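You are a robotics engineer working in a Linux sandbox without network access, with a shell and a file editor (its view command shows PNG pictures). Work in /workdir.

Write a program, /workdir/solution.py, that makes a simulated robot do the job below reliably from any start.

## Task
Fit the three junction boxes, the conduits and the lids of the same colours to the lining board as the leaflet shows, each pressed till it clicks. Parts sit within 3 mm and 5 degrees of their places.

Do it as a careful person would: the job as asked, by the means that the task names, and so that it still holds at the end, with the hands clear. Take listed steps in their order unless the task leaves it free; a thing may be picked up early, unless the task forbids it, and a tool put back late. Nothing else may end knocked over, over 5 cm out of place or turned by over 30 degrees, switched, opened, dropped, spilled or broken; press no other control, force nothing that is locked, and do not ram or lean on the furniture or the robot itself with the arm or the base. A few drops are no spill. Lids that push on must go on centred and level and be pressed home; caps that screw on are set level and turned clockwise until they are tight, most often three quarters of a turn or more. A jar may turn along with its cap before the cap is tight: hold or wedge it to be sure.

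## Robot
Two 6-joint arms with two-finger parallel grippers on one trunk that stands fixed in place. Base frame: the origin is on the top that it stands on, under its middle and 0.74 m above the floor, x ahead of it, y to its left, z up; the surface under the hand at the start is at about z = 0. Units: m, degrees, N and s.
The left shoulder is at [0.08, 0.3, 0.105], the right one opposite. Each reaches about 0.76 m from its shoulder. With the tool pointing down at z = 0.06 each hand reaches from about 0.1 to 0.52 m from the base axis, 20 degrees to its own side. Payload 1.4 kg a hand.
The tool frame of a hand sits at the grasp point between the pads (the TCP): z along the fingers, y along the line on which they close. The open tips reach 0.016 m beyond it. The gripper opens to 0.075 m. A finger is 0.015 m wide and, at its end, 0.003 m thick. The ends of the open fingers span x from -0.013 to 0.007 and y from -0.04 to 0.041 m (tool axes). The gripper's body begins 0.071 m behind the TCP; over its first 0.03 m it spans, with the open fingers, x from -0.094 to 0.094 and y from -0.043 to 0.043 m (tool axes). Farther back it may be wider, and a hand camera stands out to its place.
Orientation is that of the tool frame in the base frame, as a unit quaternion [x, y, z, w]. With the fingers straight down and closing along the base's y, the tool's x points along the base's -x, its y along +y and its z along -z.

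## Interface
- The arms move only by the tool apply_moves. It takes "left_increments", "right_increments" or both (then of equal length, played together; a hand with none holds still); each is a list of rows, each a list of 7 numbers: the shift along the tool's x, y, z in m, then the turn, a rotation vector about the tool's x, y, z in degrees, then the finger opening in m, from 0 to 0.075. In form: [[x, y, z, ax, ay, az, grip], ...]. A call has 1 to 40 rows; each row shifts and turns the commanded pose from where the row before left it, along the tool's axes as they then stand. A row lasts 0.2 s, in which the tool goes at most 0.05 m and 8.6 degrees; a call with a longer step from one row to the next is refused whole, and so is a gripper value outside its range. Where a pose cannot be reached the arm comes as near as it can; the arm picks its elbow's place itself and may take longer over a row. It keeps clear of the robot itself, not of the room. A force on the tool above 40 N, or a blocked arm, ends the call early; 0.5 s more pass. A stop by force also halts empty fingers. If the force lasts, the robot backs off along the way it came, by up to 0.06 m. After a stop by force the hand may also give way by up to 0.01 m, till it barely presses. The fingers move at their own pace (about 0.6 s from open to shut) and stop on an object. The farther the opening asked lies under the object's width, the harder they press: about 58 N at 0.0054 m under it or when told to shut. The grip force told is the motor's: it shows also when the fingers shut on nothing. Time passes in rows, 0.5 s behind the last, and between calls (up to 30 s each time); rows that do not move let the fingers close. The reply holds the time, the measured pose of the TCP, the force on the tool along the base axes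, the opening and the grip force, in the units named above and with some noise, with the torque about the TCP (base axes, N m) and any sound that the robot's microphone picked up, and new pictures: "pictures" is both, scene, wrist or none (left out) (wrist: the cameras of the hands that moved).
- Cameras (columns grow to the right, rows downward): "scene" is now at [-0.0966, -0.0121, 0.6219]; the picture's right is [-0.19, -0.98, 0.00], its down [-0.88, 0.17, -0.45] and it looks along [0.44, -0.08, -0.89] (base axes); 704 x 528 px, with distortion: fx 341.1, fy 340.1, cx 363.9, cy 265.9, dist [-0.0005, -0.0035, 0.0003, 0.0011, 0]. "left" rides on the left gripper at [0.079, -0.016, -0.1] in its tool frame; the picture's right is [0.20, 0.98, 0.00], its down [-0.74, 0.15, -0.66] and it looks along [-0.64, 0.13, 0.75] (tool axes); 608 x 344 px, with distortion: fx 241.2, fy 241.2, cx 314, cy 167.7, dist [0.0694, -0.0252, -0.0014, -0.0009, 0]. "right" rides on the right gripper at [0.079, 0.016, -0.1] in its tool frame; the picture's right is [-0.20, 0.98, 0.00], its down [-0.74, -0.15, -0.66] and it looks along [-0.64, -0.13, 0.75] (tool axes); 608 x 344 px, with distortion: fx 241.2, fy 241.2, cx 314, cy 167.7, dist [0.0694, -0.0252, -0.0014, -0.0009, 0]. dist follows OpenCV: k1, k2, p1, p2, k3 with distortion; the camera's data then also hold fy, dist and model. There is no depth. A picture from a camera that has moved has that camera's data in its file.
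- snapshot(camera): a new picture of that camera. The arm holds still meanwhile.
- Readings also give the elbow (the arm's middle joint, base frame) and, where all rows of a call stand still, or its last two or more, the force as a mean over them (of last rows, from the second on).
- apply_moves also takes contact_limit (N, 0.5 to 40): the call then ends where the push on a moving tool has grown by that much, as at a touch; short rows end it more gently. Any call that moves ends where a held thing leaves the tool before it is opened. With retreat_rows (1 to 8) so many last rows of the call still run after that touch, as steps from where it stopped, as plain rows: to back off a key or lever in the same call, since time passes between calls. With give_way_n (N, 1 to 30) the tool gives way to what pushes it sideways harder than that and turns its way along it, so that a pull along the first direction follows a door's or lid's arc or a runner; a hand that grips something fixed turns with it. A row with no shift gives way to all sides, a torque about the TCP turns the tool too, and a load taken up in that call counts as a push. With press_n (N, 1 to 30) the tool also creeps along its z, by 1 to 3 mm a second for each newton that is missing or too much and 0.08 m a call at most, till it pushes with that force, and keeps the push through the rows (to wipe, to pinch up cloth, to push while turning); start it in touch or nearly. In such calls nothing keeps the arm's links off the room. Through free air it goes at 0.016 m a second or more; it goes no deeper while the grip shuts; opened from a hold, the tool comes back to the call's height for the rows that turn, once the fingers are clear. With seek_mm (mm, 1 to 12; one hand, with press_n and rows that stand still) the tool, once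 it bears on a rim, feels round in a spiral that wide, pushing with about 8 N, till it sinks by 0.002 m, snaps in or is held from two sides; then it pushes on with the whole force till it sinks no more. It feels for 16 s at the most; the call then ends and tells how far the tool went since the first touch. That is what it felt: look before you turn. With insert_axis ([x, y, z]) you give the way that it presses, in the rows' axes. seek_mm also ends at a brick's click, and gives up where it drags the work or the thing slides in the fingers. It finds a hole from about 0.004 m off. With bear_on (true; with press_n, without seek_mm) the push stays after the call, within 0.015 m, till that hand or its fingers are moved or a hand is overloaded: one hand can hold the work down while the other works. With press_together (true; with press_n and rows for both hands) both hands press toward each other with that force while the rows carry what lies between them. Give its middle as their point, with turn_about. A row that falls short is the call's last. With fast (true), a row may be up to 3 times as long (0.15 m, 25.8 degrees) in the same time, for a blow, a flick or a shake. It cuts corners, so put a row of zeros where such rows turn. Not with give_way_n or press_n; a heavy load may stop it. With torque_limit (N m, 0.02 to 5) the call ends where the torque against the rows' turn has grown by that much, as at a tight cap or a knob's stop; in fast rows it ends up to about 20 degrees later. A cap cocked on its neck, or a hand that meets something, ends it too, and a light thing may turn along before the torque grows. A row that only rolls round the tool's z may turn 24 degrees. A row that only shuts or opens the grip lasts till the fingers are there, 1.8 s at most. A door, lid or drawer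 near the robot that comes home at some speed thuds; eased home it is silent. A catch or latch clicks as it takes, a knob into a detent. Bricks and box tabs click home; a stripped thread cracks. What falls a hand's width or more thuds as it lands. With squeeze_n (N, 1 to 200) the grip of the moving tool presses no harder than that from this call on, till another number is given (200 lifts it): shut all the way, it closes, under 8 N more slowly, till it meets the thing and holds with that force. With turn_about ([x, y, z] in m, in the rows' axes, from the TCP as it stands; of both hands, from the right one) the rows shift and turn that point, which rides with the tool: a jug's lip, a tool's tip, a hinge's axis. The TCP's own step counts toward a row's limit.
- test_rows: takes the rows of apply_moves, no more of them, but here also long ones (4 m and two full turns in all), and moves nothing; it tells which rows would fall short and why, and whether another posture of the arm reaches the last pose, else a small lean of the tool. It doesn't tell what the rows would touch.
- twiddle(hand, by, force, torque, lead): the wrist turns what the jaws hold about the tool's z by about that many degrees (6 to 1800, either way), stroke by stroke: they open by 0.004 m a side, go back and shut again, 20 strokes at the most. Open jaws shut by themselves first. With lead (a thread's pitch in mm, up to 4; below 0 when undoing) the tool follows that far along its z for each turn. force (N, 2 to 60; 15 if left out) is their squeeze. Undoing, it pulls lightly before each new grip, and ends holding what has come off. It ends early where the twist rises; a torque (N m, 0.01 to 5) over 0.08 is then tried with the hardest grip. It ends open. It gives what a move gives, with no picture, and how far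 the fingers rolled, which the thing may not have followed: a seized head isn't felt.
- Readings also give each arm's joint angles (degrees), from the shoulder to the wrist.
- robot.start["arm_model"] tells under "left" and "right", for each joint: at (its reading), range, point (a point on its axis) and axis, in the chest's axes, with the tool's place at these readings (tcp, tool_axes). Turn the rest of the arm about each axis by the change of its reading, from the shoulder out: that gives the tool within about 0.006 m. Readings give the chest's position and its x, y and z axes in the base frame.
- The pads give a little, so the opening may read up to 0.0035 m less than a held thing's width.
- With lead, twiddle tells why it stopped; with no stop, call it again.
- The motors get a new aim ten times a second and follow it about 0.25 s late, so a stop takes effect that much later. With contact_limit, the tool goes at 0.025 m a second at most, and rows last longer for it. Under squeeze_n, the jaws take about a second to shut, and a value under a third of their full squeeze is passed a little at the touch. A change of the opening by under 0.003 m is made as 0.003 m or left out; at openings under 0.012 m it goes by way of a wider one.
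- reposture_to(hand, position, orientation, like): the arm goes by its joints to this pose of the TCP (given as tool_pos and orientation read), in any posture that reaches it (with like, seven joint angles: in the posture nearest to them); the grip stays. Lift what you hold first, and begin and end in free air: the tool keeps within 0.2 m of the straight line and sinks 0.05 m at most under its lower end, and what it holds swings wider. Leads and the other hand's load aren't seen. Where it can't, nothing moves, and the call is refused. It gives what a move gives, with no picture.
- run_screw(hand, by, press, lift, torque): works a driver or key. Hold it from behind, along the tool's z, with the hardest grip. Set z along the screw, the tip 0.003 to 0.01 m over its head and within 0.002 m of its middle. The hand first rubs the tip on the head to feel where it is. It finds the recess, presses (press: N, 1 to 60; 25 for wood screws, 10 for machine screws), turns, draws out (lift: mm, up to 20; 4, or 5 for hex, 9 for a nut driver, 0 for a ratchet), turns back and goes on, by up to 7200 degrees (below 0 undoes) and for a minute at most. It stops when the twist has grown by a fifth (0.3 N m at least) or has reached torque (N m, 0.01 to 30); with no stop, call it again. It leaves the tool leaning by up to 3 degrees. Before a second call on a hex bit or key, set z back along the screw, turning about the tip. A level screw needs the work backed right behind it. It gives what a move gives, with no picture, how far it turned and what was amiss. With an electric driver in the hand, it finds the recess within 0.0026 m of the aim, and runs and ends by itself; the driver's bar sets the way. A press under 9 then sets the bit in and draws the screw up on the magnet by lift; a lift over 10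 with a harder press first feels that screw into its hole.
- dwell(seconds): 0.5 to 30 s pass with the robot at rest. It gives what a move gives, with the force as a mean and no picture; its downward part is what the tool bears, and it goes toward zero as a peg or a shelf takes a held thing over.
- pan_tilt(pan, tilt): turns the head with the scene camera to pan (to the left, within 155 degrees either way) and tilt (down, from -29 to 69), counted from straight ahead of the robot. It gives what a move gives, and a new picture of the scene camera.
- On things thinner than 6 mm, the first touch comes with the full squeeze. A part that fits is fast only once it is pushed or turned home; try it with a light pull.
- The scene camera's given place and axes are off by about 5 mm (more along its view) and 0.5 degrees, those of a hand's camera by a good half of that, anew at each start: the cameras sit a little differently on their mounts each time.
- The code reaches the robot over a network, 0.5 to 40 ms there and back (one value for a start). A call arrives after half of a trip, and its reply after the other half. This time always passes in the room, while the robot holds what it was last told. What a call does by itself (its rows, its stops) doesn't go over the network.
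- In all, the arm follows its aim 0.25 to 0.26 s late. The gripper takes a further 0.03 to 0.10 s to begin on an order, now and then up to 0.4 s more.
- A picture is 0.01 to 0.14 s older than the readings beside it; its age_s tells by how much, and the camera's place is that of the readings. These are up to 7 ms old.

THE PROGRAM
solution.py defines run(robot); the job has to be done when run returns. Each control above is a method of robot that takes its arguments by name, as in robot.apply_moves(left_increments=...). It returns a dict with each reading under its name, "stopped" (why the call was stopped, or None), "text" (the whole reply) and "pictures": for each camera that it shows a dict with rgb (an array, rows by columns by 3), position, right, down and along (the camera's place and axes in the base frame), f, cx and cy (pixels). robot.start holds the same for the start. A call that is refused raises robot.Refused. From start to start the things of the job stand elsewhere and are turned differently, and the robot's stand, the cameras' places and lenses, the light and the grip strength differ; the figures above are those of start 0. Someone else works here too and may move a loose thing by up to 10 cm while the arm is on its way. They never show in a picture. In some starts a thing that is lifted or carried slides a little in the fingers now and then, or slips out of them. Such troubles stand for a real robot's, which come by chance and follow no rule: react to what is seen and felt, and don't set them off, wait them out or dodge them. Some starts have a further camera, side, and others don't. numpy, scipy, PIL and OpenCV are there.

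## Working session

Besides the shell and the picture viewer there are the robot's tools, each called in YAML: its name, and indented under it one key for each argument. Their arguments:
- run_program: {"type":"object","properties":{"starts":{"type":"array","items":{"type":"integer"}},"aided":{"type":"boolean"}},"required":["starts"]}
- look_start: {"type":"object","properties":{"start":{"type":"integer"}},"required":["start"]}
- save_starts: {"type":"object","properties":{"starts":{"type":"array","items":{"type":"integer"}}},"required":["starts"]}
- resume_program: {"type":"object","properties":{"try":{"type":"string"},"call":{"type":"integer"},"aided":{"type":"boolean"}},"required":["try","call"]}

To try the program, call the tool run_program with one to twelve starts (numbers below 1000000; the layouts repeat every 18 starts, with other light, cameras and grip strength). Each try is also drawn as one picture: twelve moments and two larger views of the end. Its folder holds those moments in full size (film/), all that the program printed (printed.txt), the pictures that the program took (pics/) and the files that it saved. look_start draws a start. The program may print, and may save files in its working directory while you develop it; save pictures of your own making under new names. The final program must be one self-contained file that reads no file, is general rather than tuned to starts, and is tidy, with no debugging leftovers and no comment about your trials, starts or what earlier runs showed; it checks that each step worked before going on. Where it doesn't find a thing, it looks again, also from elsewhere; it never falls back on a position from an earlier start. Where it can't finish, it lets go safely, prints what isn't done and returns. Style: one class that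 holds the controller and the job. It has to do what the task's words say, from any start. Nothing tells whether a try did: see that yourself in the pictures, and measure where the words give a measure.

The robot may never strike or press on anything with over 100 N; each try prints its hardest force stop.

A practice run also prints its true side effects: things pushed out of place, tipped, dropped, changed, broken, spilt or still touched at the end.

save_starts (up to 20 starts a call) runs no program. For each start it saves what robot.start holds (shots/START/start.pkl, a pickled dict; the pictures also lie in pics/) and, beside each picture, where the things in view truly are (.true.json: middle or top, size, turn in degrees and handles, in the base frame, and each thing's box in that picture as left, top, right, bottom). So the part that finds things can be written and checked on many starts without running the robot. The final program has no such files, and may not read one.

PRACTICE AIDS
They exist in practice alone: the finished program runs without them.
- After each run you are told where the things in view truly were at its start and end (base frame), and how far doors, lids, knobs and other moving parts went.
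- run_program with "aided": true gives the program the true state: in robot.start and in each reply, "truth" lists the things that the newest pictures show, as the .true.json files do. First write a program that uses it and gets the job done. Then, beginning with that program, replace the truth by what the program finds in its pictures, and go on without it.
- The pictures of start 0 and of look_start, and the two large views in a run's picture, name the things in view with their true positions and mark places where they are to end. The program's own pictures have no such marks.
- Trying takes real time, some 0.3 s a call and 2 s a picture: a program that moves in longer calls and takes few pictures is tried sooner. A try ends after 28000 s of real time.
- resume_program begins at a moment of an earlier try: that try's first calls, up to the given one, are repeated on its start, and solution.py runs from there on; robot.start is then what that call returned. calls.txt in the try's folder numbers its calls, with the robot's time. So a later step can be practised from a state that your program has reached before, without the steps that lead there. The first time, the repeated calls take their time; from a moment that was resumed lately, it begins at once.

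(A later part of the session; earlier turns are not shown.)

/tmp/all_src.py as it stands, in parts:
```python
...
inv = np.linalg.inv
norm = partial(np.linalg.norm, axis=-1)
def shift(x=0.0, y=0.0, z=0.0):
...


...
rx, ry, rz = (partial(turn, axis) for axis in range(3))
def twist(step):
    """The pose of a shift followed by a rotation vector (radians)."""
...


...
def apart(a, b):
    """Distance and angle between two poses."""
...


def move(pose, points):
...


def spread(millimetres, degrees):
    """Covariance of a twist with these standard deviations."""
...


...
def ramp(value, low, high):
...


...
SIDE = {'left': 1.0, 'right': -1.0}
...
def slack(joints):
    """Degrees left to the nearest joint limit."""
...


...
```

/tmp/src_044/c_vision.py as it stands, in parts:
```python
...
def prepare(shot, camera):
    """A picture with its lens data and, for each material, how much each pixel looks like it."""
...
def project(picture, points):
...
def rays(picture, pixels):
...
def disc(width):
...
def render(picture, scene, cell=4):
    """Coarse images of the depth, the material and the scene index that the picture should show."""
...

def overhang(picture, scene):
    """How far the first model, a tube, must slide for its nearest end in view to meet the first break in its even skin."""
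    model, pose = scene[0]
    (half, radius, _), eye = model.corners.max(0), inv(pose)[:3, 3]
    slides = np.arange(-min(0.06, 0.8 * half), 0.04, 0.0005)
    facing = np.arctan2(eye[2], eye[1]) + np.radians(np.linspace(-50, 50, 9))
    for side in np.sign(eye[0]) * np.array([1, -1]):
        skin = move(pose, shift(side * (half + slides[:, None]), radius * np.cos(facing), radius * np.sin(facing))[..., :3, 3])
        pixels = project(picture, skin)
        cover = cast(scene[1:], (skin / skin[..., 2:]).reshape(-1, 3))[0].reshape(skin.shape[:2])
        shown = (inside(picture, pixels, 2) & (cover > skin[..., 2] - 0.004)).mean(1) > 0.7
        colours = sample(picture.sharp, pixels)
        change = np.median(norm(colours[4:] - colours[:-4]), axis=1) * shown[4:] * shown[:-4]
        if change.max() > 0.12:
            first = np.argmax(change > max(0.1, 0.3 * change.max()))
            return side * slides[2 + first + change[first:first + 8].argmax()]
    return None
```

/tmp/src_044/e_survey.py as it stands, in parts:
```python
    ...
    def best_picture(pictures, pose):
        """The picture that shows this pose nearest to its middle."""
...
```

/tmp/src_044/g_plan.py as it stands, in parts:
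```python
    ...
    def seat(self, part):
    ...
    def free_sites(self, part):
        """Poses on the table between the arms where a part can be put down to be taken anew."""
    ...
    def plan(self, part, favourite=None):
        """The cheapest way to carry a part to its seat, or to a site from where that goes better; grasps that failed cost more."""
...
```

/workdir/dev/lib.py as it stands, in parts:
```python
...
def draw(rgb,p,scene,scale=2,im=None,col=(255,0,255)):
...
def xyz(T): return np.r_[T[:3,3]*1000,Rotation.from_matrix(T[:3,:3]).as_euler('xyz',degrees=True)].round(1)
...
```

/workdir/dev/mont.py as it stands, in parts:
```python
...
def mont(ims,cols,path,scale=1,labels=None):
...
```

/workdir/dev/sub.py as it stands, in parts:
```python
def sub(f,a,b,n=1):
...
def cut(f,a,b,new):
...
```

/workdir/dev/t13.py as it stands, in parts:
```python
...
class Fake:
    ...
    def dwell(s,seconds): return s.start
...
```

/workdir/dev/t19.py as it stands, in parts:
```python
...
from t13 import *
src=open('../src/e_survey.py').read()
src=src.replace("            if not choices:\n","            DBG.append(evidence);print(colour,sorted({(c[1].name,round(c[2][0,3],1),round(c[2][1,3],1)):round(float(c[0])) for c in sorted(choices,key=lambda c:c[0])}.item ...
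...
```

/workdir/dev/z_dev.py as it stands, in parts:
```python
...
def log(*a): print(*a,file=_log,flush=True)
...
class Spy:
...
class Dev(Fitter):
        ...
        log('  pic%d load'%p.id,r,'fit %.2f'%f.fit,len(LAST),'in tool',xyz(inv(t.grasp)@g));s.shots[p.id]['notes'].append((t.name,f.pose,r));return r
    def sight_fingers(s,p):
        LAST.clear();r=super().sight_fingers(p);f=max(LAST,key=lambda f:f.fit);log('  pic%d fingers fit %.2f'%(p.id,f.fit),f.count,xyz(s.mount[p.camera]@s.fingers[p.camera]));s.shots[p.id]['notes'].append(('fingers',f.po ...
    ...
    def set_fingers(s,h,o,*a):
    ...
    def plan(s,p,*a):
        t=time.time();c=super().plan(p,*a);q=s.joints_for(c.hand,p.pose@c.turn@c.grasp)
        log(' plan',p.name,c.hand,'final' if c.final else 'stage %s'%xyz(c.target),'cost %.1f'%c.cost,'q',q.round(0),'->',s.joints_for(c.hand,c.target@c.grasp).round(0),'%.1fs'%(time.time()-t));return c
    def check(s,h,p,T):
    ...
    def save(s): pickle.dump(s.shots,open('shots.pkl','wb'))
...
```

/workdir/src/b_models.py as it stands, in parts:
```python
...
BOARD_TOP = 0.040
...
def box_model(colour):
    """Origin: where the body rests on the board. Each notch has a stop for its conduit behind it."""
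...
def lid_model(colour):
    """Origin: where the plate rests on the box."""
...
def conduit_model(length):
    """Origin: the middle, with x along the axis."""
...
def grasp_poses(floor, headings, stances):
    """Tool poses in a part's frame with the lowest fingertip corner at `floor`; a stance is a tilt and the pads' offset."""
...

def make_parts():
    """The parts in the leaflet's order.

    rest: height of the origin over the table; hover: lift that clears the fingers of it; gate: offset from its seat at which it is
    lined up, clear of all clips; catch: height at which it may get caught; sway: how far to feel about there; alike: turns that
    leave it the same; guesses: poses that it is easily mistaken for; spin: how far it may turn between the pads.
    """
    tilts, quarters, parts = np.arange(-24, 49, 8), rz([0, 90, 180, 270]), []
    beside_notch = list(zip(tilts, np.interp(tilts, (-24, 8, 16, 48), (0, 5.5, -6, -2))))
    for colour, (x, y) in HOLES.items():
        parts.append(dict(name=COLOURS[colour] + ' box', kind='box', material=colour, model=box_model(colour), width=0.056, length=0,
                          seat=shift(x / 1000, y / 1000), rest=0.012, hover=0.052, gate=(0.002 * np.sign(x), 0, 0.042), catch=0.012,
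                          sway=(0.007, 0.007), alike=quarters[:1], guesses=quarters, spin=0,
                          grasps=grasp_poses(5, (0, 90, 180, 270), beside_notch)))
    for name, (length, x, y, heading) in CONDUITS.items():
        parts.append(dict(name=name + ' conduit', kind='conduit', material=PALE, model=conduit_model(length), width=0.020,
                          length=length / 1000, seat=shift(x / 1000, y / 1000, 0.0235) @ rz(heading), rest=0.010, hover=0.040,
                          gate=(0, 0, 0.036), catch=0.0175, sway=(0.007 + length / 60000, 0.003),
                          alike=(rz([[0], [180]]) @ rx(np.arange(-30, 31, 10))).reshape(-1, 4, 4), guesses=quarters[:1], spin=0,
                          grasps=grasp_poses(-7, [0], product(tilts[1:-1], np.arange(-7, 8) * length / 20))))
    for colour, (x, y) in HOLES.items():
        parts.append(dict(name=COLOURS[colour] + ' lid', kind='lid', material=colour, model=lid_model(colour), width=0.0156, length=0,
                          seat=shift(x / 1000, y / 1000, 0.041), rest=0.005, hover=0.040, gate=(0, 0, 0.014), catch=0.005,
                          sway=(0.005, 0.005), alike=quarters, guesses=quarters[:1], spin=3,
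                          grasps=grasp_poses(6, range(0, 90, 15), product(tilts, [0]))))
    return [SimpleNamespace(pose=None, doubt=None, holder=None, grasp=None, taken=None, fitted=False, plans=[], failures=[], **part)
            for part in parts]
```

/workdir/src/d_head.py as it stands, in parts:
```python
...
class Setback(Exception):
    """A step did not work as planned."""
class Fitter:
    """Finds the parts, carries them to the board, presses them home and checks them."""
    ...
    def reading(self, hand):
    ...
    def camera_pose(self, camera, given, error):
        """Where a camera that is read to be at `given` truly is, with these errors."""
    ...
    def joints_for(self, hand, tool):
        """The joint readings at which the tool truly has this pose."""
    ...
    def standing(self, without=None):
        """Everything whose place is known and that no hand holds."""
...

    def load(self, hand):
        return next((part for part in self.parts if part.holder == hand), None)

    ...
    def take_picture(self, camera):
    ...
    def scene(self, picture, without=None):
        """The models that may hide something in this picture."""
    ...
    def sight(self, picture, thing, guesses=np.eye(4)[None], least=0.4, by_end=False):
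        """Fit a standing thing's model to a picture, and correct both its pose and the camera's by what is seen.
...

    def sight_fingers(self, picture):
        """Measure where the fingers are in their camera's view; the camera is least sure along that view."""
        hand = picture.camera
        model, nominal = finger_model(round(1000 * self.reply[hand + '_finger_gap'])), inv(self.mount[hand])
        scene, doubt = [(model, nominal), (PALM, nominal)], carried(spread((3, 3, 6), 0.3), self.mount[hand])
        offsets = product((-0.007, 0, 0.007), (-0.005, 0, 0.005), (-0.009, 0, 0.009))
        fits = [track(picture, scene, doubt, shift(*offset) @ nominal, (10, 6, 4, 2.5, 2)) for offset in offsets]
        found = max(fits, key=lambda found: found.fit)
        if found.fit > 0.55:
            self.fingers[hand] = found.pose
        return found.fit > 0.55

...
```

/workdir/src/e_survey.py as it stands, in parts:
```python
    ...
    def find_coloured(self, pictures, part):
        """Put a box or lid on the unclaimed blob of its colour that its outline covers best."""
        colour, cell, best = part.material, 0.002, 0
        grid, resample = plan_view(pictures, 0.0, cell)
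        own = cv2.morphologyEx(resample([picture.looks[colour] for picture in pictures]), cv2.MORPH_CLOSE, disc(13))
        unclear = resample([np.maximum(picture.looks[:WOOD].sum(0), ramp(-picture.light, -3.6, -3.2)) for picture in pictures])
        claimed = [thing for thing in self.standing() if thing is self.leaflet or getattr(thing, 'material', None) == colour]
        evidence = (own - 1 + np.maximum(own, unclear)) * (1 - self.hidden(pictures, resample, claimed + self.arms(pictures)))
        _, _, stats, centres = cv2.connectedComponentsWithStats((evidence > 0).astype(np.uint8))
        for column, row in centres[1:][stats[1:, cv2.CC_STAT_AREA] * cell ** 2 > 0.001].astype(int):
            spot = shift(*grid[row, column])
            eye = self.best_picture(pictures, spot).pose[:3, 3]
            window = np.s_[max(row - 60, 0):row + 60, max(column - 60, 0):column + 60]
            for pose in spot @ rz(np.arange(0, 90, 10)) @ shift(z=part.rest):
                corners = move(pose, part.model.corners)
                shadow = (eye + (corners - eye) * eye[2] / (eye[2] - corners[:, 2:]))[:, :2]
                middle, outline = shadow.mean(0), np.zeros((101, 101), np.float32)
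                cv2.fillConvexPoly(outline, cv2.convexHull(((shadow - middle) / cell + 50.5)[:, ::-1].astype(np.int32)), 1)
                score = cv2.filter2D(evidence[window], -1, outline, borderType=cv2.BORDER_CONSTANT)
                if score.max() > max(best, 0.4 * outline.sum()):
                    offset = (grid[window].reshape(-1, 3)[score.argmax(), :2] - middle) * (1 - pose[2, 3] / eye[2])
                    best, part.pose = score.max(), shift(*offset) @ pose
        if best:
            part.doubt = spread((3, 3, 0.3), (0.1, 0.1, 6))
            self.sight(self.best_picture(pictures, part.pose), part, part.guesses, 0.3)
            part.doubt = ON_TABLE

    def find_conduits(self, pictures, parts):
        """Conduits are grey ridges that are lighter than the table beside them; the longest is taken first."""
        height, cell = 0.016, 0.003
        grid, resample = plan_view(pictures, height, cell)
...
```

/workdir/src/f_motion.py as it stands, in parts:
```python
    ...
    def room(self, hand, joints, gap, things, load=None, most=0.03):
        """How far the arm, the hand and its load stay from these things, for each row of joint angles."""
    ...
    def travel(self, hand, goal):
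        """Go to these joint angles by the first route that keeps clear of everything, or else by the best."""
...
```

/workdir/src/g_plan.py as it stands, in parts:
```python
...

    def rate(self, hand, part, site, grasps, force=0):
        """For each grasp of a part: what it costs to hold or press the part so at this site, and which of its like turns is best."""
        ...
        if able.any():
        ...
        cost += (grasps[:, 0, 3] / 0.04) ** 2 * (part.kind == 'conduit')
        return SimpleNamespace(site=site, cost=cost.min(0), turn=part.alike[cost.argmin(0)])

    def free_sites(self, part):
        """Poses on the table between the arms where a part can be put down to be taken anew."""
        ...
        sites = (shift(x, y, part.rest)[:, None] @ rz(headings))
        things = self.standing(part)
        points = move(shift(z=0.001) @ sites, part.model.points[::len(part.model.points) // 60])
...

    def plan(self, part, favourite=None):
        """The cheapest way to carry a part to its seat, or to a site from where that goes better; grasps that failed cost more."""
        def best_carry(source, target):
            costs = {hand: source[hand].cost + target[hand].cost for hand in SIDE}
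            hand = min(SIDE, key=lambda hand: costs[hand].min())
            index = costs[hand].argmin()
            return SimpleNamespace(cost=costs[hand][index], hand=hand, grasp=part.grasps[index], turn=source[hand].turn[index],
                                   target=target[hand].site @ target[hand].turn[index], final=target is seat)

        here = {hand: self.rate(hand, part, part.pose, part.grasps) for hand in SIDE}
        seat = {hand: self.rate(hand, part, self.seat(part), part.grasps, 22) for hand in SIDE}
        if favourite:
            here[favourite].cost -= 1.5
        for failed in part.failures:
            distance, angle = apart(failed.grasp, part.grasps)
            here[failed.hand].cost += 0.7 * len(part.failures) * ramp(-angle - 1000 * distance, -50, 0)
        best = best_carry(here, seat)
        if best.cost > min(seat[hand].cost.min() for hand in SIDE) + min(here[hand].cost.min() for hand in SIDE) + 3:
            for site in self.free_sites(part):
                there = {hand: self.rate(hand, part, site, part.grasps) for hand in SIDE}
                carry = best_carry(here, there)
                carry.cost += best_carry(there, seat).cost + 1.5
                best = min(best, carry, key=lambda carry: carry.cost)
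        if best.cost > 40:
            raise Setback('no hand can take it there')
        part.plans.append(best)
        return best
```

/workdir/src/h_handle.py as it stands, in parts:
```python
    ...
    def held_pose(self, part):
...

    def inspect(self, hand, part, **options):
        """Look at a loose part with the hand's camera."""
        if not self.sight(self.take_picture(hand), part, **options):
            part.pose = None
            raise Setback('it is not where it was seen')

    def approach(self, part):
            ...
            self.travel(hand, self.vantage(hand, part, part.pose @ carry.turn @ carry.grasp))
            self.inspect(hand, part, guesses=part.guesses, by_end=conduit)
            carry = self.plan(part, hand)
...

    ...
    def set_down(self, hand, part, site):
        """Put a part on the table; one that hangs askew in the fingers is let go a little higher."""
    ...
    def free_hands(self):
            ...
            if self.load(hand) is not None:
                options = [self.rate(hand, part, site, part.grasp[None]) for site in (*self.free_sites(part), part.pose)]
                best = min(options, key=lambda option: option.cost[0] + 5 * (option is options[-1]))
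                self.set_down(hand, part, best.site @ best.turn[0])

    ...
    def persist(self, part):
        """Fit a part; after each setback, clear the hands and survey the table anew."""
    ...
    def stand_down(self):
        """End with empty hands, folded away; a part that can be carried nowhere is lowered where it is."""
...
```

View /workdir/runs/048_start213/film.png

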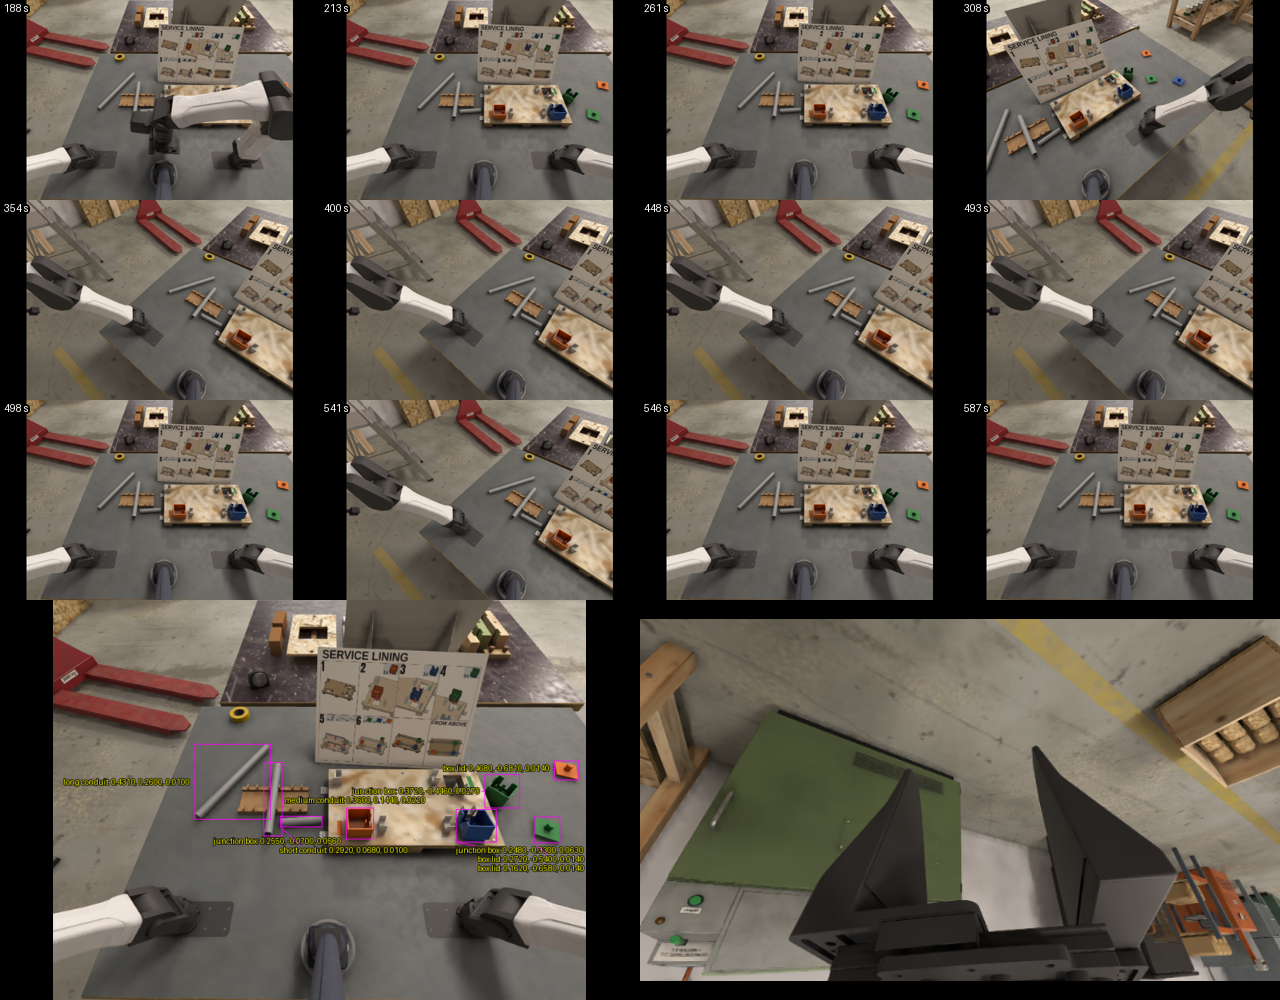

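```bash
cd /workdir/dev && python3 - <<'E'
from sub import *
# --- models
sub('b_models.py','''def make_parts():
    """The parts in the leaflet's order.

    rest: height of the origin over the table; hover: lift that clears the fingers of it; gate: offset from its seat at which it is
    lined up, clear of all clips; catch: height at which it may get caught; sway: how far to feel about there; alike: turns that
    leave it the same; guesses: poses that it is easily mistaken for; spin: how far it may turn between the pads.
    """
    tilts, quarters, parts = np.arange(-24, 49, 8), rz([0, 90, 180, 270]), []
''','''def make_parts():
    """The parts in the leaflet's order.

    rest: height of the origin over the table; hover: lift that clears the fingers of it; gate: offset from its seat at which it is
    lined up, clear of all clips; catch: height at which it may get caught; sway: how far to feel about there; alike: turns that
    leave it the same; guesses: poses that it is easily mistaken for; spin: how far it may turn between the pads; tilts: the
    angles at which it can lie; grips: its width and its grasps when upright, and when tipped over.
    """
    tilts, quarters, parts = np.arange(-24, 49, 8), rz([0, 90, 180, 270]), []
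    all_round = (quarters[:, None] @ ry(np.arange(0, 360, 10)) @ shift(z=-0.003)).reshape(-1, 4, 4)
''')
sub('b_models.py',"model=box_model(colour), width=0.056, length=0,","model=box_model(colour), length=0,")
sub('b_models.py',"""guesses=quarters, spin=0,
                          grasps=grasp_poses(5, (0, 90, 180, 270), beside_notch)))""","""guesses=quarters, spin=0, tilts=(0, 90, 180),
                          grips=[(0.056, grasp_poses(5, (0, 90, 180, 270), beside_notch)), (0.056, shift(z=0.015) @ all_round)]))""")
sub('b_models.py',"model=conduit_model(length), width=0.020,\n","model=conduit_model(length), tilts=(0,),\n")
sub('b_models.py',"grasps=grasp_poses(-7, [0], product(tilts[1:-1], np.arange(-7, 8) * length / 20))))","grips=[(0.020, grasp_poses(-7, [0], product(tilts[1:-1], np.arange(-7, 8) * length / 20)))]))")
sub('b_models.py',"model=lid_model(colour), width=0.0156, length=0,","model=lid_model(colour), length=0,")
sub('b_models.py',"""spin=3,
                          grasps=grasp_poses(6, range(0, 90, 15), product(tilts, [0]))))""","""spin=3, tilts=(0, 135),
                          grips=[(0.0156, grasp_poses(6, range(0, 90, 15), product(tilts, [0]))), (0.056, all_round)]))""")
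sub('b_models.py',"holder=None, grasp=None, taken=None, fitted=False, plans=[], failures=[], **part)\n            for part in parts]\n",'''holder=None, width=None, grasp=None, taken=None, fitted=False, plans=[], failures=[],
                            **part) for part in parts]


def resting_tilt(part):
    """Of the angles at which a part can lie, the one nearest to how it is tipped now."""
    return max(part.tilts, key=lambda tilt: np.cos(np.radians(tilt) - np.arccos(np.clip(part.pose[2, 2], -1, 1))))


def lying(part, tilt):
    """The pose on the table of a part that is tipped by this angle, over the same edge as it is now."""
    edge = 90 * round(np.degrees(np.arctan2(part.pose[2, 1], part.pose[2, 0])) / 90) * (tilt > 0)
    turned = ry(-tilt) @ rz(-edge)
    return shift(z=-move(turned, part.model.corners)[:, 2].min()) @ turned
''')
# --- vision
sub('c_vision.py','def overhang(picture, scene):','''def outline_poses(picture, model, pixels, count=150):
    """Of a model's poses turned every way, those whose outlines touch the tangents round these pixels best."""
    across = rz(np.arange(0, 360, 15))[:, :2, 0]
    normals = np.c_[across, -(rays(picture, pixels)[:, :2] @ across.T).max(0)]
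    turns = Rotation.random(30000, random_state=0)
    extents = (normals @ turns.as_matrix() @ model.corners[ConvexHull(model.corners).vertices].T).max(-1)
    places = -extents @ np.linalg.pinv(normals).T
    return twist(np.c_[places, turns.as_rotvec()][np.argsort(norm(extents + places @ normals.T) / places[:, 2])[:count]])


def overhang(picture, scene):''')
sub('d_head.py','    def sight_fingers(self, picture):','''    def sight_fallen(self, picture, part):
        """See whether a box or lid that may have fallen lies otherwise than upright on the table, and if so, how."""
        others = self.scene(picture, part)
        own = (picture.looks[part.material] > 0.5) * (cv2.dilate(np.uint8(render(picture, others)[1] == part.material), disc(9)) == 0)
        _, labels, stats, centres = cv2.connectedComponentsWithStats(cv2.morphologyEx(np.uint8(own), cv2.MORPH_CLOSE, disc(7)))
        expected = project(picture, (inv(picture.pose) @ part.pose)[:3, 3])
        sizes = stats[1:, cv2.CC_STAT_AREA] * np.exp(-norm(centres[1:] - expected) / 50)
        if sizes.max(initial=0) > 100:
            starts = outline_poses(picture, part.model, np.argwhere(labels == 1 + sizes.argmax())[:, ::-1])
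            fits = [track(picture, [(part.model, start)] + others, spread(10, 10), reaches=(8, 6, 4, 2.5, 2)) for start in starts]
            found = max(fits, key=lambda found: found.fit)
            pose = picture.pose @ found.pose
            if found.fit > 0.55 and (pose[2, 2] < 0.99 or pose[2, 3] > part.rest + 0.008):
                part.pose, part.doubt = pose, spread(3, 3)

    def sight_fingers(self, picture):''')
# --- survey
sub('e_survey.py',"""        if best:
            part.doubt = spread((3, 3, 0.3), (0.1, 0.1, 6))
            self.sight(self.best_picture(pictures, part.pose), part, part.guesses, 0.3)
""","""        if best:
            picture = self.best_picture(pictures, part.pose)
            rise = (picture.pose - part.pose)[:3, 3] * BOARD_TOP / picture.pose[2, 3]
            if self.over_board(part.pose[:3, 3] + rise / 2):
                part.pose = shift(*rise) @ part.pose
            part.doubt = spread((3, 3, 0.3), (0.1, 0.1, 6))
            self.sight(picture, part, part.guesses, 0.3)
""")
sub('d_head.py',"    def load(self, hand):","""    def over_board(self, points):
        return (abs(move(inv(self.board.pose), points)[..., :2]) < (0.115, 0.2)).all(-1)

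    def load(self, hand):""")
# --- planning
cut('g_plan.py','    def rate(self, hand, part, site, grasps, force=0):','        stack =','''    def rate(self, hand, part, sites, grasps, force=0):
        """For each grasp of a part: what it costs to hold or press the part so at the best of these sites, and its pose there."""
        poses = (sites[..., None, :, :] @ part.alike).reshape(-1, 4, 4)
        tools = poses[:, None] @ grasps
''')
sub('g_plan.py',"return SimpleNamespace(site=site, cost=cost.min(0), turn=part.alike[cost.argmin(0)])","return SimpleNamespace(cost=cost.min(0), pose=poses[cost.argmin(0)])")
cut('g_plan.py','    def free_sites(self, part):','        things =','''    def free_sites(self, part, tilt):
        """Poses on the table between the arms where a part, tipped by this angle, can be put down to be taken anew."""
        headings = np.arange(0, 360 if tilt else {'box': 360, 'conduit': 180, 'lid': 45}[part.kind], 45)
        x, y = np.mgrid[0.1:0.5:0.02, -0.5:0.51:0.05].reshape(2, -1)
        sites = shift(x, y)[:, None] @ rz(headings) @ lying(part, tilt)
''')
cut('g_plan.py','    def plan(self, part, favourite=None):','        if best.cost > 40','''    def plan(self, part, favourite=None):
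        """The cheapest way to carry a part to its goal, or to a site from where that goes better; grasps that failed cost more.

        The goal is its seat; that of a part which is tipped over is to stand on an edge, from where it falls nearer to upright.
        """
        def best_carry(source, target):
            costs = {hand: source[hand].cost + target[hand].cost for hand in SIDE}
            hand = min(SIDE, key=lambda hand: costs[hand].min())
            index = costs[hand].argmin()
            return SimpleNamespace(cost=costs[hand][index], hand=hand, grasp=grasps[index], target=target[hand].pose[index],
                                   turn=inv(part.pose) @ source[hand].pose[index], final=target is goal and not tilt)

        def rate(sites, force=0):
            return {hand: self.rate(hand, part, sites, grasps, force) for hand in SIDE}

        tilt = resting_tilt(part)
        part.width, grasps = part.grips[tilt > 0]
        here, goal = rate(part.pose), rate(self.free_sites(part, tilt - 70)) if tilt else rate(self.seat(part), 22)
        if favourite:
            here[favourite].cost -= 1.5
        for failed in part.failures:
            distance, angle = apart(failed.grasp, grasps)
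            here[failed.hand].cost += 0.7 * len(part.failures) * ramp(-angle - 1000 * distance, -50, 0)
        best = best_carry(here, goal)
        if best.cost > min(goal[hand].cost.min() for hand in SIDE) + min(here[hand].cost.min() for hand in SIDE) + 3:
            for there in map(rate, self.free_sites(part, tilt)):
                carry = best_carry(here, there)
                carry.cost += best_carry(there, goal).cost + 1.5
                best = min(best, carry, key=lambda carry: carry.cost)
''')
sub('h_handle.py',"""                options = [self.rate(hand, part, site, part.grasp[None]) for site in (*self.free_sites(part), part.pose)]
                best = min(options, key=lambda option: option.cost[0] + 5 * (option is options[-1]))
                self.set_down(hand, part, best.site @ best.turn[0])""","""                free, back = (self.rate(hand, part, sites, part.grasp[None]) for sites in (self.free_sites(part, resting_tilt(part)), part.pose))
                self.set_down(hand, part, (free if free.cost < back.cost + 5 else back).pose[0])""")
cut('h_handle.py','    def inspect(self, hand, part, **options):','            part.pose = None','''    def inspect(self, hand, part, fallen=False, **options):
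        """Look at a loose part with the hand's camera."""
        picture = self.take_picture(hand)
        if fallen:
            self.sight_fallen(picture, part)
        if not self.sight(picture, part, **options):
''')
sub('h_handle.py',"self.inspect(hand, part, guesses=part.guesses, by_end=conduit)","self.inspect(hand, part, fallen=part.failures and not conduit, guesses=part.guesses, by_end=conduit)")
E
grep -n "free_sites\|\.grasps\|\.width" ../src/*.py | cut -c1-150; cat t13.py | head -20
cat > t95.py <<'E'
# replay sight_fallen on saved pictures:  run pic[,pic..]
from lib import *
class Fake:
    def __init__(s): s.start=pickle.load(open('../shots/13/start.pkl','rb'))
LAST=[];_t=track
def track(*a,**k):
    r=_t(*a,**k);LAST.append(r);return r
def load(run,i,cache={}):
    if run not in cache: cache[run]=pickle.load(open(f'../runs/{run}/shots.pkl','rb'))
    s=cache[run][i];F=Fitter(Fake());st=s['state']
    for t in [F.board,F.rack,F.leaflet]+F.parts: vars(t).update(st['things'][t.name])
    vars(F).update(st['me']);F.reply=st['reply'];rgb=cv2.imdecode(s['jpg'],1)
    p=prepare(dict(s['shot'],rgb=rgb),s['camera'])
    if p.camera in SIDE: p.given=F.reading(p.camera)@F.mount[p.camera]
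    p.pose=F.camera_pose(p.camera,p.given,F.error[p.camera]);return F,p,rgb,s
if __name__=='__main__':
    ims=[];lab=[]
    for a in sys.argv[1:]:
        run,i,name=a.split(':');F,p,rgb,s=load(run,int(i));part=F.parts[int(name)];LAST.clear();t=time.time();F.sight_fallen(p,part)
        f=sorted([x.fit for x in LAST])[::-1]
        print(a,'%.1fs'%(time.time()-t),np.round(f[:6],2),'rank',LAST and np.argmax([x.fit for x in LAST]),xyz(part.pose),'tilt %.0f'%np.degrees(np.arccos(part.pose[2,2])))
        T=inv(p.pose)@part.pose;im=draw(rgb,p,[(part.model,T)]+F.scene(p,part));u=np.clip(project(p,T[:3,3]).astype(int)*2-130,0,(1216-260,688-260))
        ims.append(im[u[1]:u[1]+260,u[0]:u[0]+260]);lab.append(a[9:])
    mont(ims,5,'/workdir/view/a.png',1,lab)
E
export OMP_NUM_THREADS=1; python3 t95.py 048_start213:3:1 048_start213:4:1 048_start213:8:1 048_start213:13:1 045_start213:12:1
```

```text
../src/g_plan.py:21:            room = self.room(hand, stack[:, able], part.width + 0.005, self.standing(part))
../src/g_plan.py:27:            strain += 20 * ramp(-body_room(hand, pressing[able], part.width), -0.03, 0.02) ** 2
../src/g_plan.py:32:    def free_sites(self, part, tilt):
../src/g_plan.py:63:        part.width, grasps = part.grips[tilt > 0]
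../src/g_plan.py:64:        here, goal = rate(part.pose), rate(self.free_sites(part, tilt - 70)) if tilt else rate(self.seat(part), 22)
../src/g_plan.py:72:            for there in map(rate, self.free_sites(part, tilt)):
../src/h_handle.py:9:        room = self.room(hand, joints, part.width, self.standing(part)).min()
../src/h_handle.py:10:        return part.width + np.clip(np.nan_to_num(room), 0.005, 0.018)
../src/h_handle.py:65:        return abs(self.reply[hand + '_finger_gap'] - part.width + 0.001) < 0.004
../src/h_handle.py:111:        widening = self.opening_for(hand, part, self.tool_pose(hand)) - part.width
../src/h_handle.py:140:            if len(part.failures) < 2 and self.room(hand, self.joints_for(hand, seat @ part.grasp), part.width, self.standing()
../src/h_handle.py:194:                free, back = (self.rate(hand, part, sites, part.grasp[None]) for sites in (self.free_sites(part, resting_tilt(p
from lib import *
class Fake:
    def __init__(s,n):
        s.start=pickle.load(open(f'../shots/{n%18}/start.pkl','rb'));s.S=survey(n)
    def pan_tilt(s,pan,tilt): s.pan=pan
    def dwell(s,seconds): return s.start
    def snapshot(s,camera): return {'pictures':{'scene':s.S[0 if s.pan==0 else 1 if s.pan<0 else 2]}}
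Fitter.park=lambda s:None
Fitter.joints=lambda s,h:np.r_[137*SIDE[h],PARKED]
def check(F,n):
    out=[]
    T=truth(n)
    for t in F.parts+[F.leaflet]:
        nm={'box':'junction box','lid':'box lid'}.get(getattr(t,'kind',''),t.name)
        if t.pose is None: out.append(t.name+' MISSING');continue
        c=[x for x in T if x['name']==nm]
        if not c: continue
        x=min(c,key=lambda x:norm(np.array(x['centre'][:2])-t.pose[:2,3]));d=(t.pose[:3,3]-x['centre'])*1000;yaw=xyz(t.pose)[5]-x['yaw']
        if 'conduit' in nm: yaw=(yaw+(0 if nm[0]=='s' else 90))%180-90;out.append('%s %.0f,%.0f,%.0f/%.0f(%.2f)'%(nm[0],*d,yaw,t.score))
        elif nm=='junction box': out.append('%.0f,%.0f/%.0f'%(*d[:2],(yaw+180)%360-180))
048_start213:3:1 20.3s [] rank [] [ 273.  -340.3   12.    -0.    -0.   -89. ] tilt 0
048_start213:4:1 20.8s [] rank [] [ 248.7 -326.5   45.1    0.5   13.2   -0.8] tilt 13
048_start213:8:1 21.1s [] rank [] [ 245.5 -328.8   46.4    0.1   13.5   -0.3] tilt 14
048_start213:13:1 21.1s [] rank [] [ 246.9 -329.3   46.8    0.    13.    -0.3] tilt 13
045_start213:12:1 10.2s [] rank [] [ 398.7 -587.3   12.    -0.    -0.   106.6] tilt 0
```

View /workdir/view/a.png

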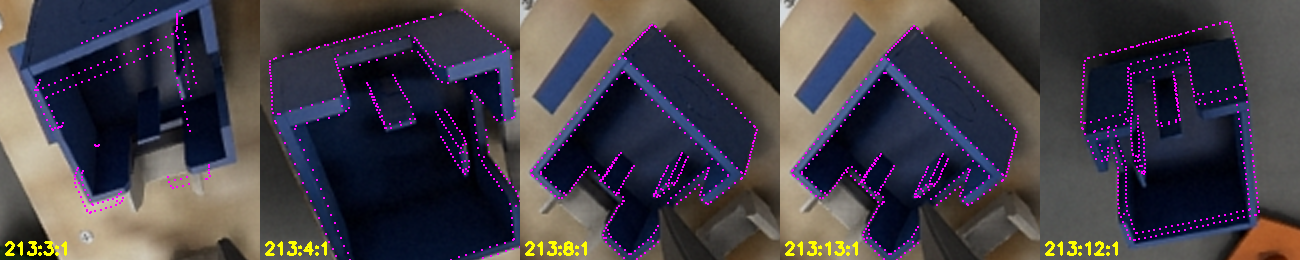

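```bash
cd /workdir/dev && sed -i 's/^LAST=\[\];_t=track/import lib\nLAST=[];_t=track/; s/^def load(run/lib.track=track\ndef load(run/' t95.py && python3 - <<'E'
s=open('z_dev.py').read()
s=s.replace("    def sight_fingers(s,p):","""    def sight_fallen(s,p,t):
        b=t.pose;LAST.clear();super().sight_fallen(p,t)
        log('  pic%d FALLEN'%p.id,t.name,np.round(sorted([f.fit for f in LAST])[::-1][:3],2),b is not t.pose,xyz(t.pose),'tilt %.0f'%np.degrees(np.arccos(min(1,t.pose[2,2]))),[x['centre'] for x in s.robot.truth or [] if norm(np.array(x['centre'])-t.pose[:3,3])<0.06])
    def sight_fingers(s,p):""")
s=s.replace("'final' if c.final else 'stage %s'%xyz(c.target)","'tilt',resting_tilt(p),'final' if c.final else 'stage %s'%xyz(c.target)")
open('z_dev.py','w').write(s)
E
cat > r15.py <<'E'
class Dropper(Dev):
    dropped=set()
    def pick_up(s,part,carry):
        super().pick_up(part,carry)
        if part.name in s.dropped or not carry.final or part.name not in s.which: return
        s.dropped.add(part.name);h=carry.hand;rng=s.rng
        for _ in range(200):
            t=rng.uniform(0.1,1);p=(1-t)*part.pose[:3,3]+t*carry.target[:3,3]+rng.normal(0,0.025,3);p[2]=rng.uniform(0.09,0.14)
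            tilt=rng.choice([-1,1])*rng.uniform(*{'box':(20,75),'lid':(50,85),'conduit':(0,15)}[part.kind])
            T=shift(*p)@rz(rng.uniform(0,360))@part.grasp@ry(tilt);q=s.joints_for(h,T)
            if p[0]>0.14 and slack(q)>3 and s.room(h,q[None],0.075,s.standing(),part)[0]>0.02: break
        else: return
        s.travel(h,q);log('DROP',part.name,xyz(s.held_pose(part)));s.set_fingers(h,0.075);s.robot.dwell(seconds=1);s.set_fingers(h,0)
        raise Setback('let go')
def run(robot):
    F=Dropper(Spy(robot));F.rng=np.random.default_rng(int(abs(robot.start['pictures']['scene']['cx'])*1000));F.which=[p.name for p in F.parts]
    try:
        for p in F.parts:
            if p.kind=='lid' and not F.parts[p.material].fitted: continue
            if not F.persist(p): print('FAILED',p.name)
        F.stand_down()
    finally: F.save()
E
cd ..; ./mk r15; cd dev; OMP_NUM_THREADS=1 python3 t20.py '[18,21]'
```

```text
0 y-0.09 23s green box r* 2.1 l9 s-0 r23 l0 s9 r16 | green box r 0.4 l4 s-7 r23 l8 s-2 r7 | short conduit l* 2.1 l4 s-8 r7 l9 s-3 r9 x2 | short conduit r 0.1 l9 s2 r9 l8 s-2 r10 x-3
3 y-0.00 6s blue box r* 1.9 l7 s5 r23 l8 s-3 r23 | blue box r 0.4 l6 s7 r18 l7 s-5 r7 | green box r* 1.9 l6 s6 r23 l8 s-3 r23 | green box r 0.4 l6 s7 r18 l8 s-3 r7 | short conduit l 5.3 l11 s-8 r3 l22 s-6 r5 x2
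```

run_program:
  starts: [221,222,223,224]
  aided: true

```text
start 221: the program ran to its end; ended at 3828 s after 1531 calls; force stops 1, the hardest at 40 N; side effects: sb pipe long on the floor; picture: runs/049_start221/film.png
truly, at the start (base frame, m): junction box middle [0.182, -0.092, 0.027], turned 83.0 degrees; box lid middle [0.294, -0.302, 0.014], turned -19.0 degrees; junction box middle [0.465, -0.136, 0.027], turned 15.0 degrees; box lid middle [0.181, -0.177, 0.014], turned -118.0 degrees; junction box middle [0.428, -0.259, 0.027], turned 133.0 degrees; box lid middle [0.342, -0.113, 0.014], turned 42.0 degrees; long conduit middle [0.375, 0.717, 0.01], turned 35.0 degrees; medium conduit middle [0.256, 0.506, 0.017], turned -170.0 degrees; short conduit middle [0.325, 0.442, 0.01], turned 80.0 degrees; leaflet middle [0.614, 0.198, 0.133], turned -78.0 degrees
truly, at the end (base frame, m): junction box middle [0.255, 0.33, 0.056], turned -90.0 degrees; box lid middle [0.255, 0.33, 0.09], turned 1.0 degrees; junction box middle [0.255, 0.07, 0.056], turned -90.0 degrees; box lid middle [0.262, 0.061, 0.096], turned -146.0 degrees; junction box middle [0.395, 0.07, 0.056], turned -90.0 degrees; box lid middle [0.395, 0.07, 0.09], turned 1.0 degrees; medium conduit middle [0.116, 0.257, 0.01], turned 77.0 degrees; short conduit middle [0.361, 0.262, 0.05], turned -2.0 degrees
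SETBACK #35 orange box let go
solution.py:1322: UserWarning: Gimbal lock detected. Setting third angle to zero since it is not possible to uniquely determine all angles.
  carry = self.plan(part, hand)
SETBACK #93 orange box it is not where it was seen
SETBACK #119 orange box the arm was stopped
SETBACK #128 orange box it is not where it was seen
SETBACK #222 blue box let go
SETBACK #349 green box it is not where it was seen
SETBACK #378 green box let go
SETBACK #426 green box it is not where it was seen
SETBACK #482 short conduit it is not where it was seen
SETBACK #513 short conduit let go
SETBACK #529 short conduit it is not where it was seen
SETBACK #545 short conduit it is not where it was seen
SETBACK #561 short conduit it is not where it was seen
SETBACK #577 short conduit it is not where it was seen
SETBACK #593 short conduit it is not where it was seen
SETBACK #609 short conduit it is not where it was seen
FAILED short conduit
SETBACK #622 medium conduit let go
SETBACK #651 medium conduit it is not where it was seen
SETBACK #679 medium conduit it is not where it was seen
SETBACK #707 medium conduit it is not where it was seen
SETBACK #739 medium conduit it is not where it was seen
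SETBACK #771 medium conduit it is not where it was seen
SETBACK #787 medium conduit it is not where it was seen
SETBACK #815 medium conduit it is not where it was seen
FAILED medium conduit
SETBACK #832 long conduit let go
SETBACK #862 long conduit it is not where it was seen
SETBACK #897 long conduit it is not where it was seen
SETBACK #931 long conduit it is not where it was seen
SETBACK #965 long conduit it is not where it was seen
SETBACK #999 long conduit it is not where it was seen
SETBACK #1027 long conduit it is not where it was seen
SETBACK #1062 long conduit it is not where it was seen
FAILED long conduit
SETBACK #1105 orange lid let go
SETBACK #1159 orange lid the arm was stopped
SETBACK #1244 blue lid let go
SETBACK #1272 blue lid it is not where it was seen
SETBACK #1300 blue lid it is not where it was seen
SETBACK #1328 blue lid it is not where it was seen
SETBACK #1362 blue lid it is not where it was seen
SETBACK #1390 blue lid it is not where it was seen
SETBACK #1418 blue lid it is not where it was seen
SETBACK #1448 blue lid it is not where it was seen
FAILED blue lid
SETBACK #1468 green lid let go

start 222: the program ran to its end; ended at 3210 s after 1338 calls; force stops 0; side effects: none; picture: runs/049_start222/film.png
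truly, at the start (base frame, m): junction box middle [0.314, -0.243, 0.027], turned 86.0 degrees; box lid middle [0.35, -0.07, 0.014], turned 44.0 degrees; junction box middle [0.551, -0.225, 0.027], turned -167.0 degrees; box lid middle [0.144, -0.161, 0.014], turned -46.0 degrees; junction box middle [0.16, -0.051, 0.027], turned 176.0 degrees; box lid middle [0.12, 0.104, 0.014], turned 170.0 degrees; long conduit middle [0.357, 0.7, 0.01], turned -6.0 degrees; medium conduit middle [0.36, 0.544, 0.022], turned 0.0 degrees; short conduit middle [0.472, 0.242, 0.01], turned 3.0 degrees; leaflet middle [0.639, 0.246, 0.133], turned -90.0 degrees
truly, at the end (base frame, m): junction box middle [0.255, 0.33, 0.056], turned -91.0 degrees; box lid middle [0.242, -0.106, 0.014], turned 3.0 degrees; junction box middle [0.255, 0.07, 0.056], turned -89.0 degrees; box lid middle [0.255, 0.07, 0.09], turned 0.0 degrees; junction box middle [0.395, 0.07, 0.056], turned -90.0 degrees; box lid middle [0.395, 0.07, 0.09], turned 1.0 degrees; long conduit middle [0.373, 0.302, 0.061], turned -88.0 degrees; medium conduit middle [0.354, 0.371, 0.05], turned 71.0 degrees; short conduit middle [0.421, 0.158, 0.05], turned 5.0 degrees
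SETBACK #69 orange box let go
SETBACK #157 blue box let go
SETBACK #221 green box let go
SETBACK #285 short conduit let go
SETBACK #301 short conduit it is not where it was seen
SETBACK #319 short conduit it is not where it was seen
SETBACK #335 short conduit it is not where it was seen
SETBACK #351 short conduit it is not where it was seen
SETBACK #367 short conduit it is not where it was seen
SETBACK #383 short conduit it is not where it was seen
SETBACK #399 short conduit it is not where it was seen
FAILED short conduit
SETBACK #414 medium conduit let go
SETBACK #431 medium conduit it is not where it was seen
SETBACK #448 medium conduit it is not where it was seen
SETBACK #465 medium conduit it is not where it was seen
SETBACK #481 medium conduit it is not where it was seen
SETBACK #497 medium conduit it is not where it was seen
SETBACK #513 medium conduit it is not where it was seen
SETBACK #529 medium conduit it is not where it was seen
FAILED medium conduit
SETBACK #544 long conduit let go
SETBACK #561 long conduit it is not where it was seen
SETBACK #578 long conduit it is not where it was seen
SETBACK #607 long conduit it is not where it was seen
SETBACK #623 long conduit it is not where it was seen
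SETBACK #639 long conduit it is not where it was seen
SETBACK #656 long conduit it is not where it was seen
SETBACK #672 long conduit it is not where it was seen
FAILED long conduit
SETBACK #687 orange lid let go
SETBACK #703 orange lid it is not where it was seen
SETBACK #721 orange lid it is not where it was seen
SETBACK #738 orange lid it is not where it was seen
SETBACK #841 orange lid no grasp takes it to its seat
SETBACK #933 orange lid no grasp takes it to its seat
SETBACK #1029 orange lid no grasp takes it to its seat
SETBACK #1129 orange lid no grasp takes it to its seat
FAILED orange lid
SETBACK #1144 blue lid let go
SETBACK #1186 blue lid it is not where it was seen
SETBACK #1248 green lid let go
SETBACK #1286 green lid it is not where it was seen

start 223: the program ran to its end; ended at 2774 s after 1089 calls; force stops 0; side effects: none; picture: runs/049_start223/film.png
truly, at the start (base frame, m): junction box middle [0.116, -0.04, 0.027], turned 66.0 degrees; box lid middle [0.501, -0.182, 0.014], turned -16.0 degrees; junction box middle [0.474, -0.072, 0.027], turned 171.0 degrees; box lid middle [0.3, -0.196, 0.014], turned -107.0 degrees; junction box middle [0.339, -0.106, 0.027], turned -17.0 degrees; box lid middle [0.399, -0.226, 0.014], turned 75.0 degrees; long conduit middle [0.36, 0.606, 0.022], turned 0.0 degrees; medium conduit middle [0.445, 0.444, 0.01], turned 8.0 degrees; short conduit middle [0.433, 0.666, 0.01], turned 94.0 degrees; leaflet middle [0.611, 0.188, 0.133], turned -89.0 degrees
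truly, at the end (base frame, m): junction box middle [0.255, 0.33, 0.056], turned -90.0 degrees; box lid middle [0.255, 0.33, 0.09], turned -179.0 degrees; junction box middle [0.255, 0.07, 0.056], turned -90.0 degrees; box lid middle [0.255, 0.07, 0.09], turned -180.0 degrees; junction box middle [0.395, 0.07, 0.056], turned -90.0 degrees; box lid middle [0.395, 0.07, 0.09], turned -90.0 degrees; long conduit middle [0.394, 0.445, 0.039], turned 57.0 degrees; medium conduit middle [0.386, 0.313, 0.077], turned -95.0 degrees; short conduit middle [0.342, 0.259, 0.05], turned 56.0 degrees
SETBACK #24 orange box it is not where it was seen
SETBACK #54 orange box let go
SETBACK #208 blue box let go
SETBACK #277 green box let go
SETBACK #323 green box it is not where it was seen
SETBACK #384 short conduit let go
SETBACK #400 short conduit it is not where it was seen
SETBACK #416 short conduit it is not where it was seen
SETBACK #432 short conduit it is not where it was seen
SETBACK #448 short conduit it is not where it was seen
SETBACK #464 short conduit it is not where it was seen
SETBACK #480 short conduit it is not where it was seen
SETBACK #493 short conduit no hand can take it there
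FAILED short conduit
SETBACK #510 medium conduit let go
SETBACK #532 medium conduit it is not where it was seen
SETBACK #551 medium conduit it is not where it was seen
SETBACK #565 medium conduit no hand can take it there
SETBACK #574 medium conduit no hand can take it there
SETBACK #583 medium conduit no hand can take it there
SETBACK #592 medium conduit no hand can take it there
SETBACK #601 medium conduit no hand can take it there
FAILED medium conduit
SETBACK #604 long conduit it is not where it was seen
SETBACK #632 long conduit let go
SETBACK #649 long conduit it is not where it was seen
SETBACK #666 long conduit it is not where it was seen
SETBACK #683 long conduit it is not where it was seen
SETBACK #699 long conduit it is not where it was seen
SETBACK #715 long conduit it is not where it was seen
SETBACK #731 long conduit it is not where it was seen
FAILED long conduit
SETBACK #773 orange lid let go
SETBACK #853 orange lid it is not where it was seen
SETBACK #922 blue lid let go
SETBACK #985 green lid let go
SETBACK #1038 green lid it is not where it was seen

start 224: the program crashed; ended at 3265 s after 1281 calls; force stops 5, the hardest at 40 N; side effects: sb pipe long on the floor; picture: runs/049_start224/film.png
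truly, at the start (base frame, m): junction box middle [0.331, -0.179, 0.027], turned 121.0 degrees; box lid middle [0.526, -0.366, 0.014], turned 19.0 degrees; junction box middle [0.289, -0.35, 0.027], turned -147.0 degrees; box lid middle [0.452, -0.184, 0.014], turned 102.0 degrees; junction box middle [0.118, -0.12, 0.027], turned -140.0 degrees; box lid middle [0.39, -0.329, 0.014], turned -39.0 degrees; long conduit middle [0.36, 0.506, 0.022], turned 0.0 degrees; medium conduit middle [0.36, 0.444, 0.022], turned 0.0 degrees; short conduit middle [0.36, 0.384, 0.022], turned -90.0 degrees; leaflet middle [0.567, 0.132, 0.133], turned -88.0 degrees
truly, at the end (base frame, m): box lid middle [0.329, 0.081, 0.054], turned -5.0 degrees; junction box middle [0.255, -0.03, 0.056], turned -90.0 degrees; box lid middle [0.452, -0.184, 0.014], turned 102.0 degrees; junction box middle [0.395, -0.03, 0.056], turned -90.0 degrees; box lid middle [0.39, -0.329, 0.014], turned -39.0 degrees; long conduit middle [-0.218, 0.592, -0.73], turned -40.0 degrees; medium conduit middle [0.255, 0.1, 0.064], turned -90.0 degrees; short conduit middle [0.376, 0.12, 0.05], turned 124.0 degrees; leaflet middle [0.593, 0.128, 0.133], turned -91.0 degrees
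SETBACK #66 orange box let go
SETBACK #126 blue box let go
SETBACK #160 blue box it is not where it was seen
SETBACK #192 blue box it is not seen in the hand
SETBACK #296 blue box no grasp takes it to its seat
SETBACK #315 blue box it is not where it was seen
SETBACK #398 green box let go
SETBACK #489 short conduit let go
SETBACK #565 short conduit it is not seen in the hand
SETBACK #592 short conduit it is not where it was seen
SETBACK #608 short conduit it is not where it was seen
SETBACK #624 short conduit it is not where it was seen
SETBACK #640 short conduit it is not where it was seen
SETBACK #656 short conduit it is not where it was seen
SETBACK #672 short conduit it is not where it was seen
FAILED short conduit
SETBACK #689 medium conduit let go
SETBACK #749 long conduit let go
SETBACK #765 long conduit it is not where it was seen
SETBACK #781 long conduit it is not where it was seen
SETBACK #862 long conduit it does not go in
SETBACK #967 long conduit it does not go in
SETBACK #1046 long conduit it does not go in
SETBACK #1147 long conduit it does not go in
SETBACK #1237 long conduit it does not go in
FAILED long conduit
SETBACK #1281 orange lid let go
Traceback (most recent call last):
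  File "solution.py", line 1626, in run
    if not F.persist(p): print('FAILED',p.name)
           ~~~~~~~~~^^^
  File "solution.py", line 1498, in persist
    self.free_hands()
    ~~~~~~~~~~~~~~~^^
  File "solution.py", line 1486, in free_hands
    free, back = (self.rate(hand, part, sites, part.grasp[None]) for sites in (self.free_sites(part, resting_tilt(part)), part.pose))
                                                                                                     ~~~~~~~~~~~~^^^^^^
  File "solution.py", line 388, in resting_tilt
    return max(part.tilts, key=lambda tilt: np.cos(np.radians(tilt) - np.arccos(np.clip(part.pose[2, 2], -1, 1))))
  File "solution.py", line 388, in <lambda>
    return max(part.tilts, key=lambda tilt: np.cos(np.radians(tilt) - np.arccos(np.clip(part.pose[2, 2], -1, 1))))
                                                                                        ~~~~~~~~~^^^^^^
TypeError: 'NoneType' object is not subscriptable
```

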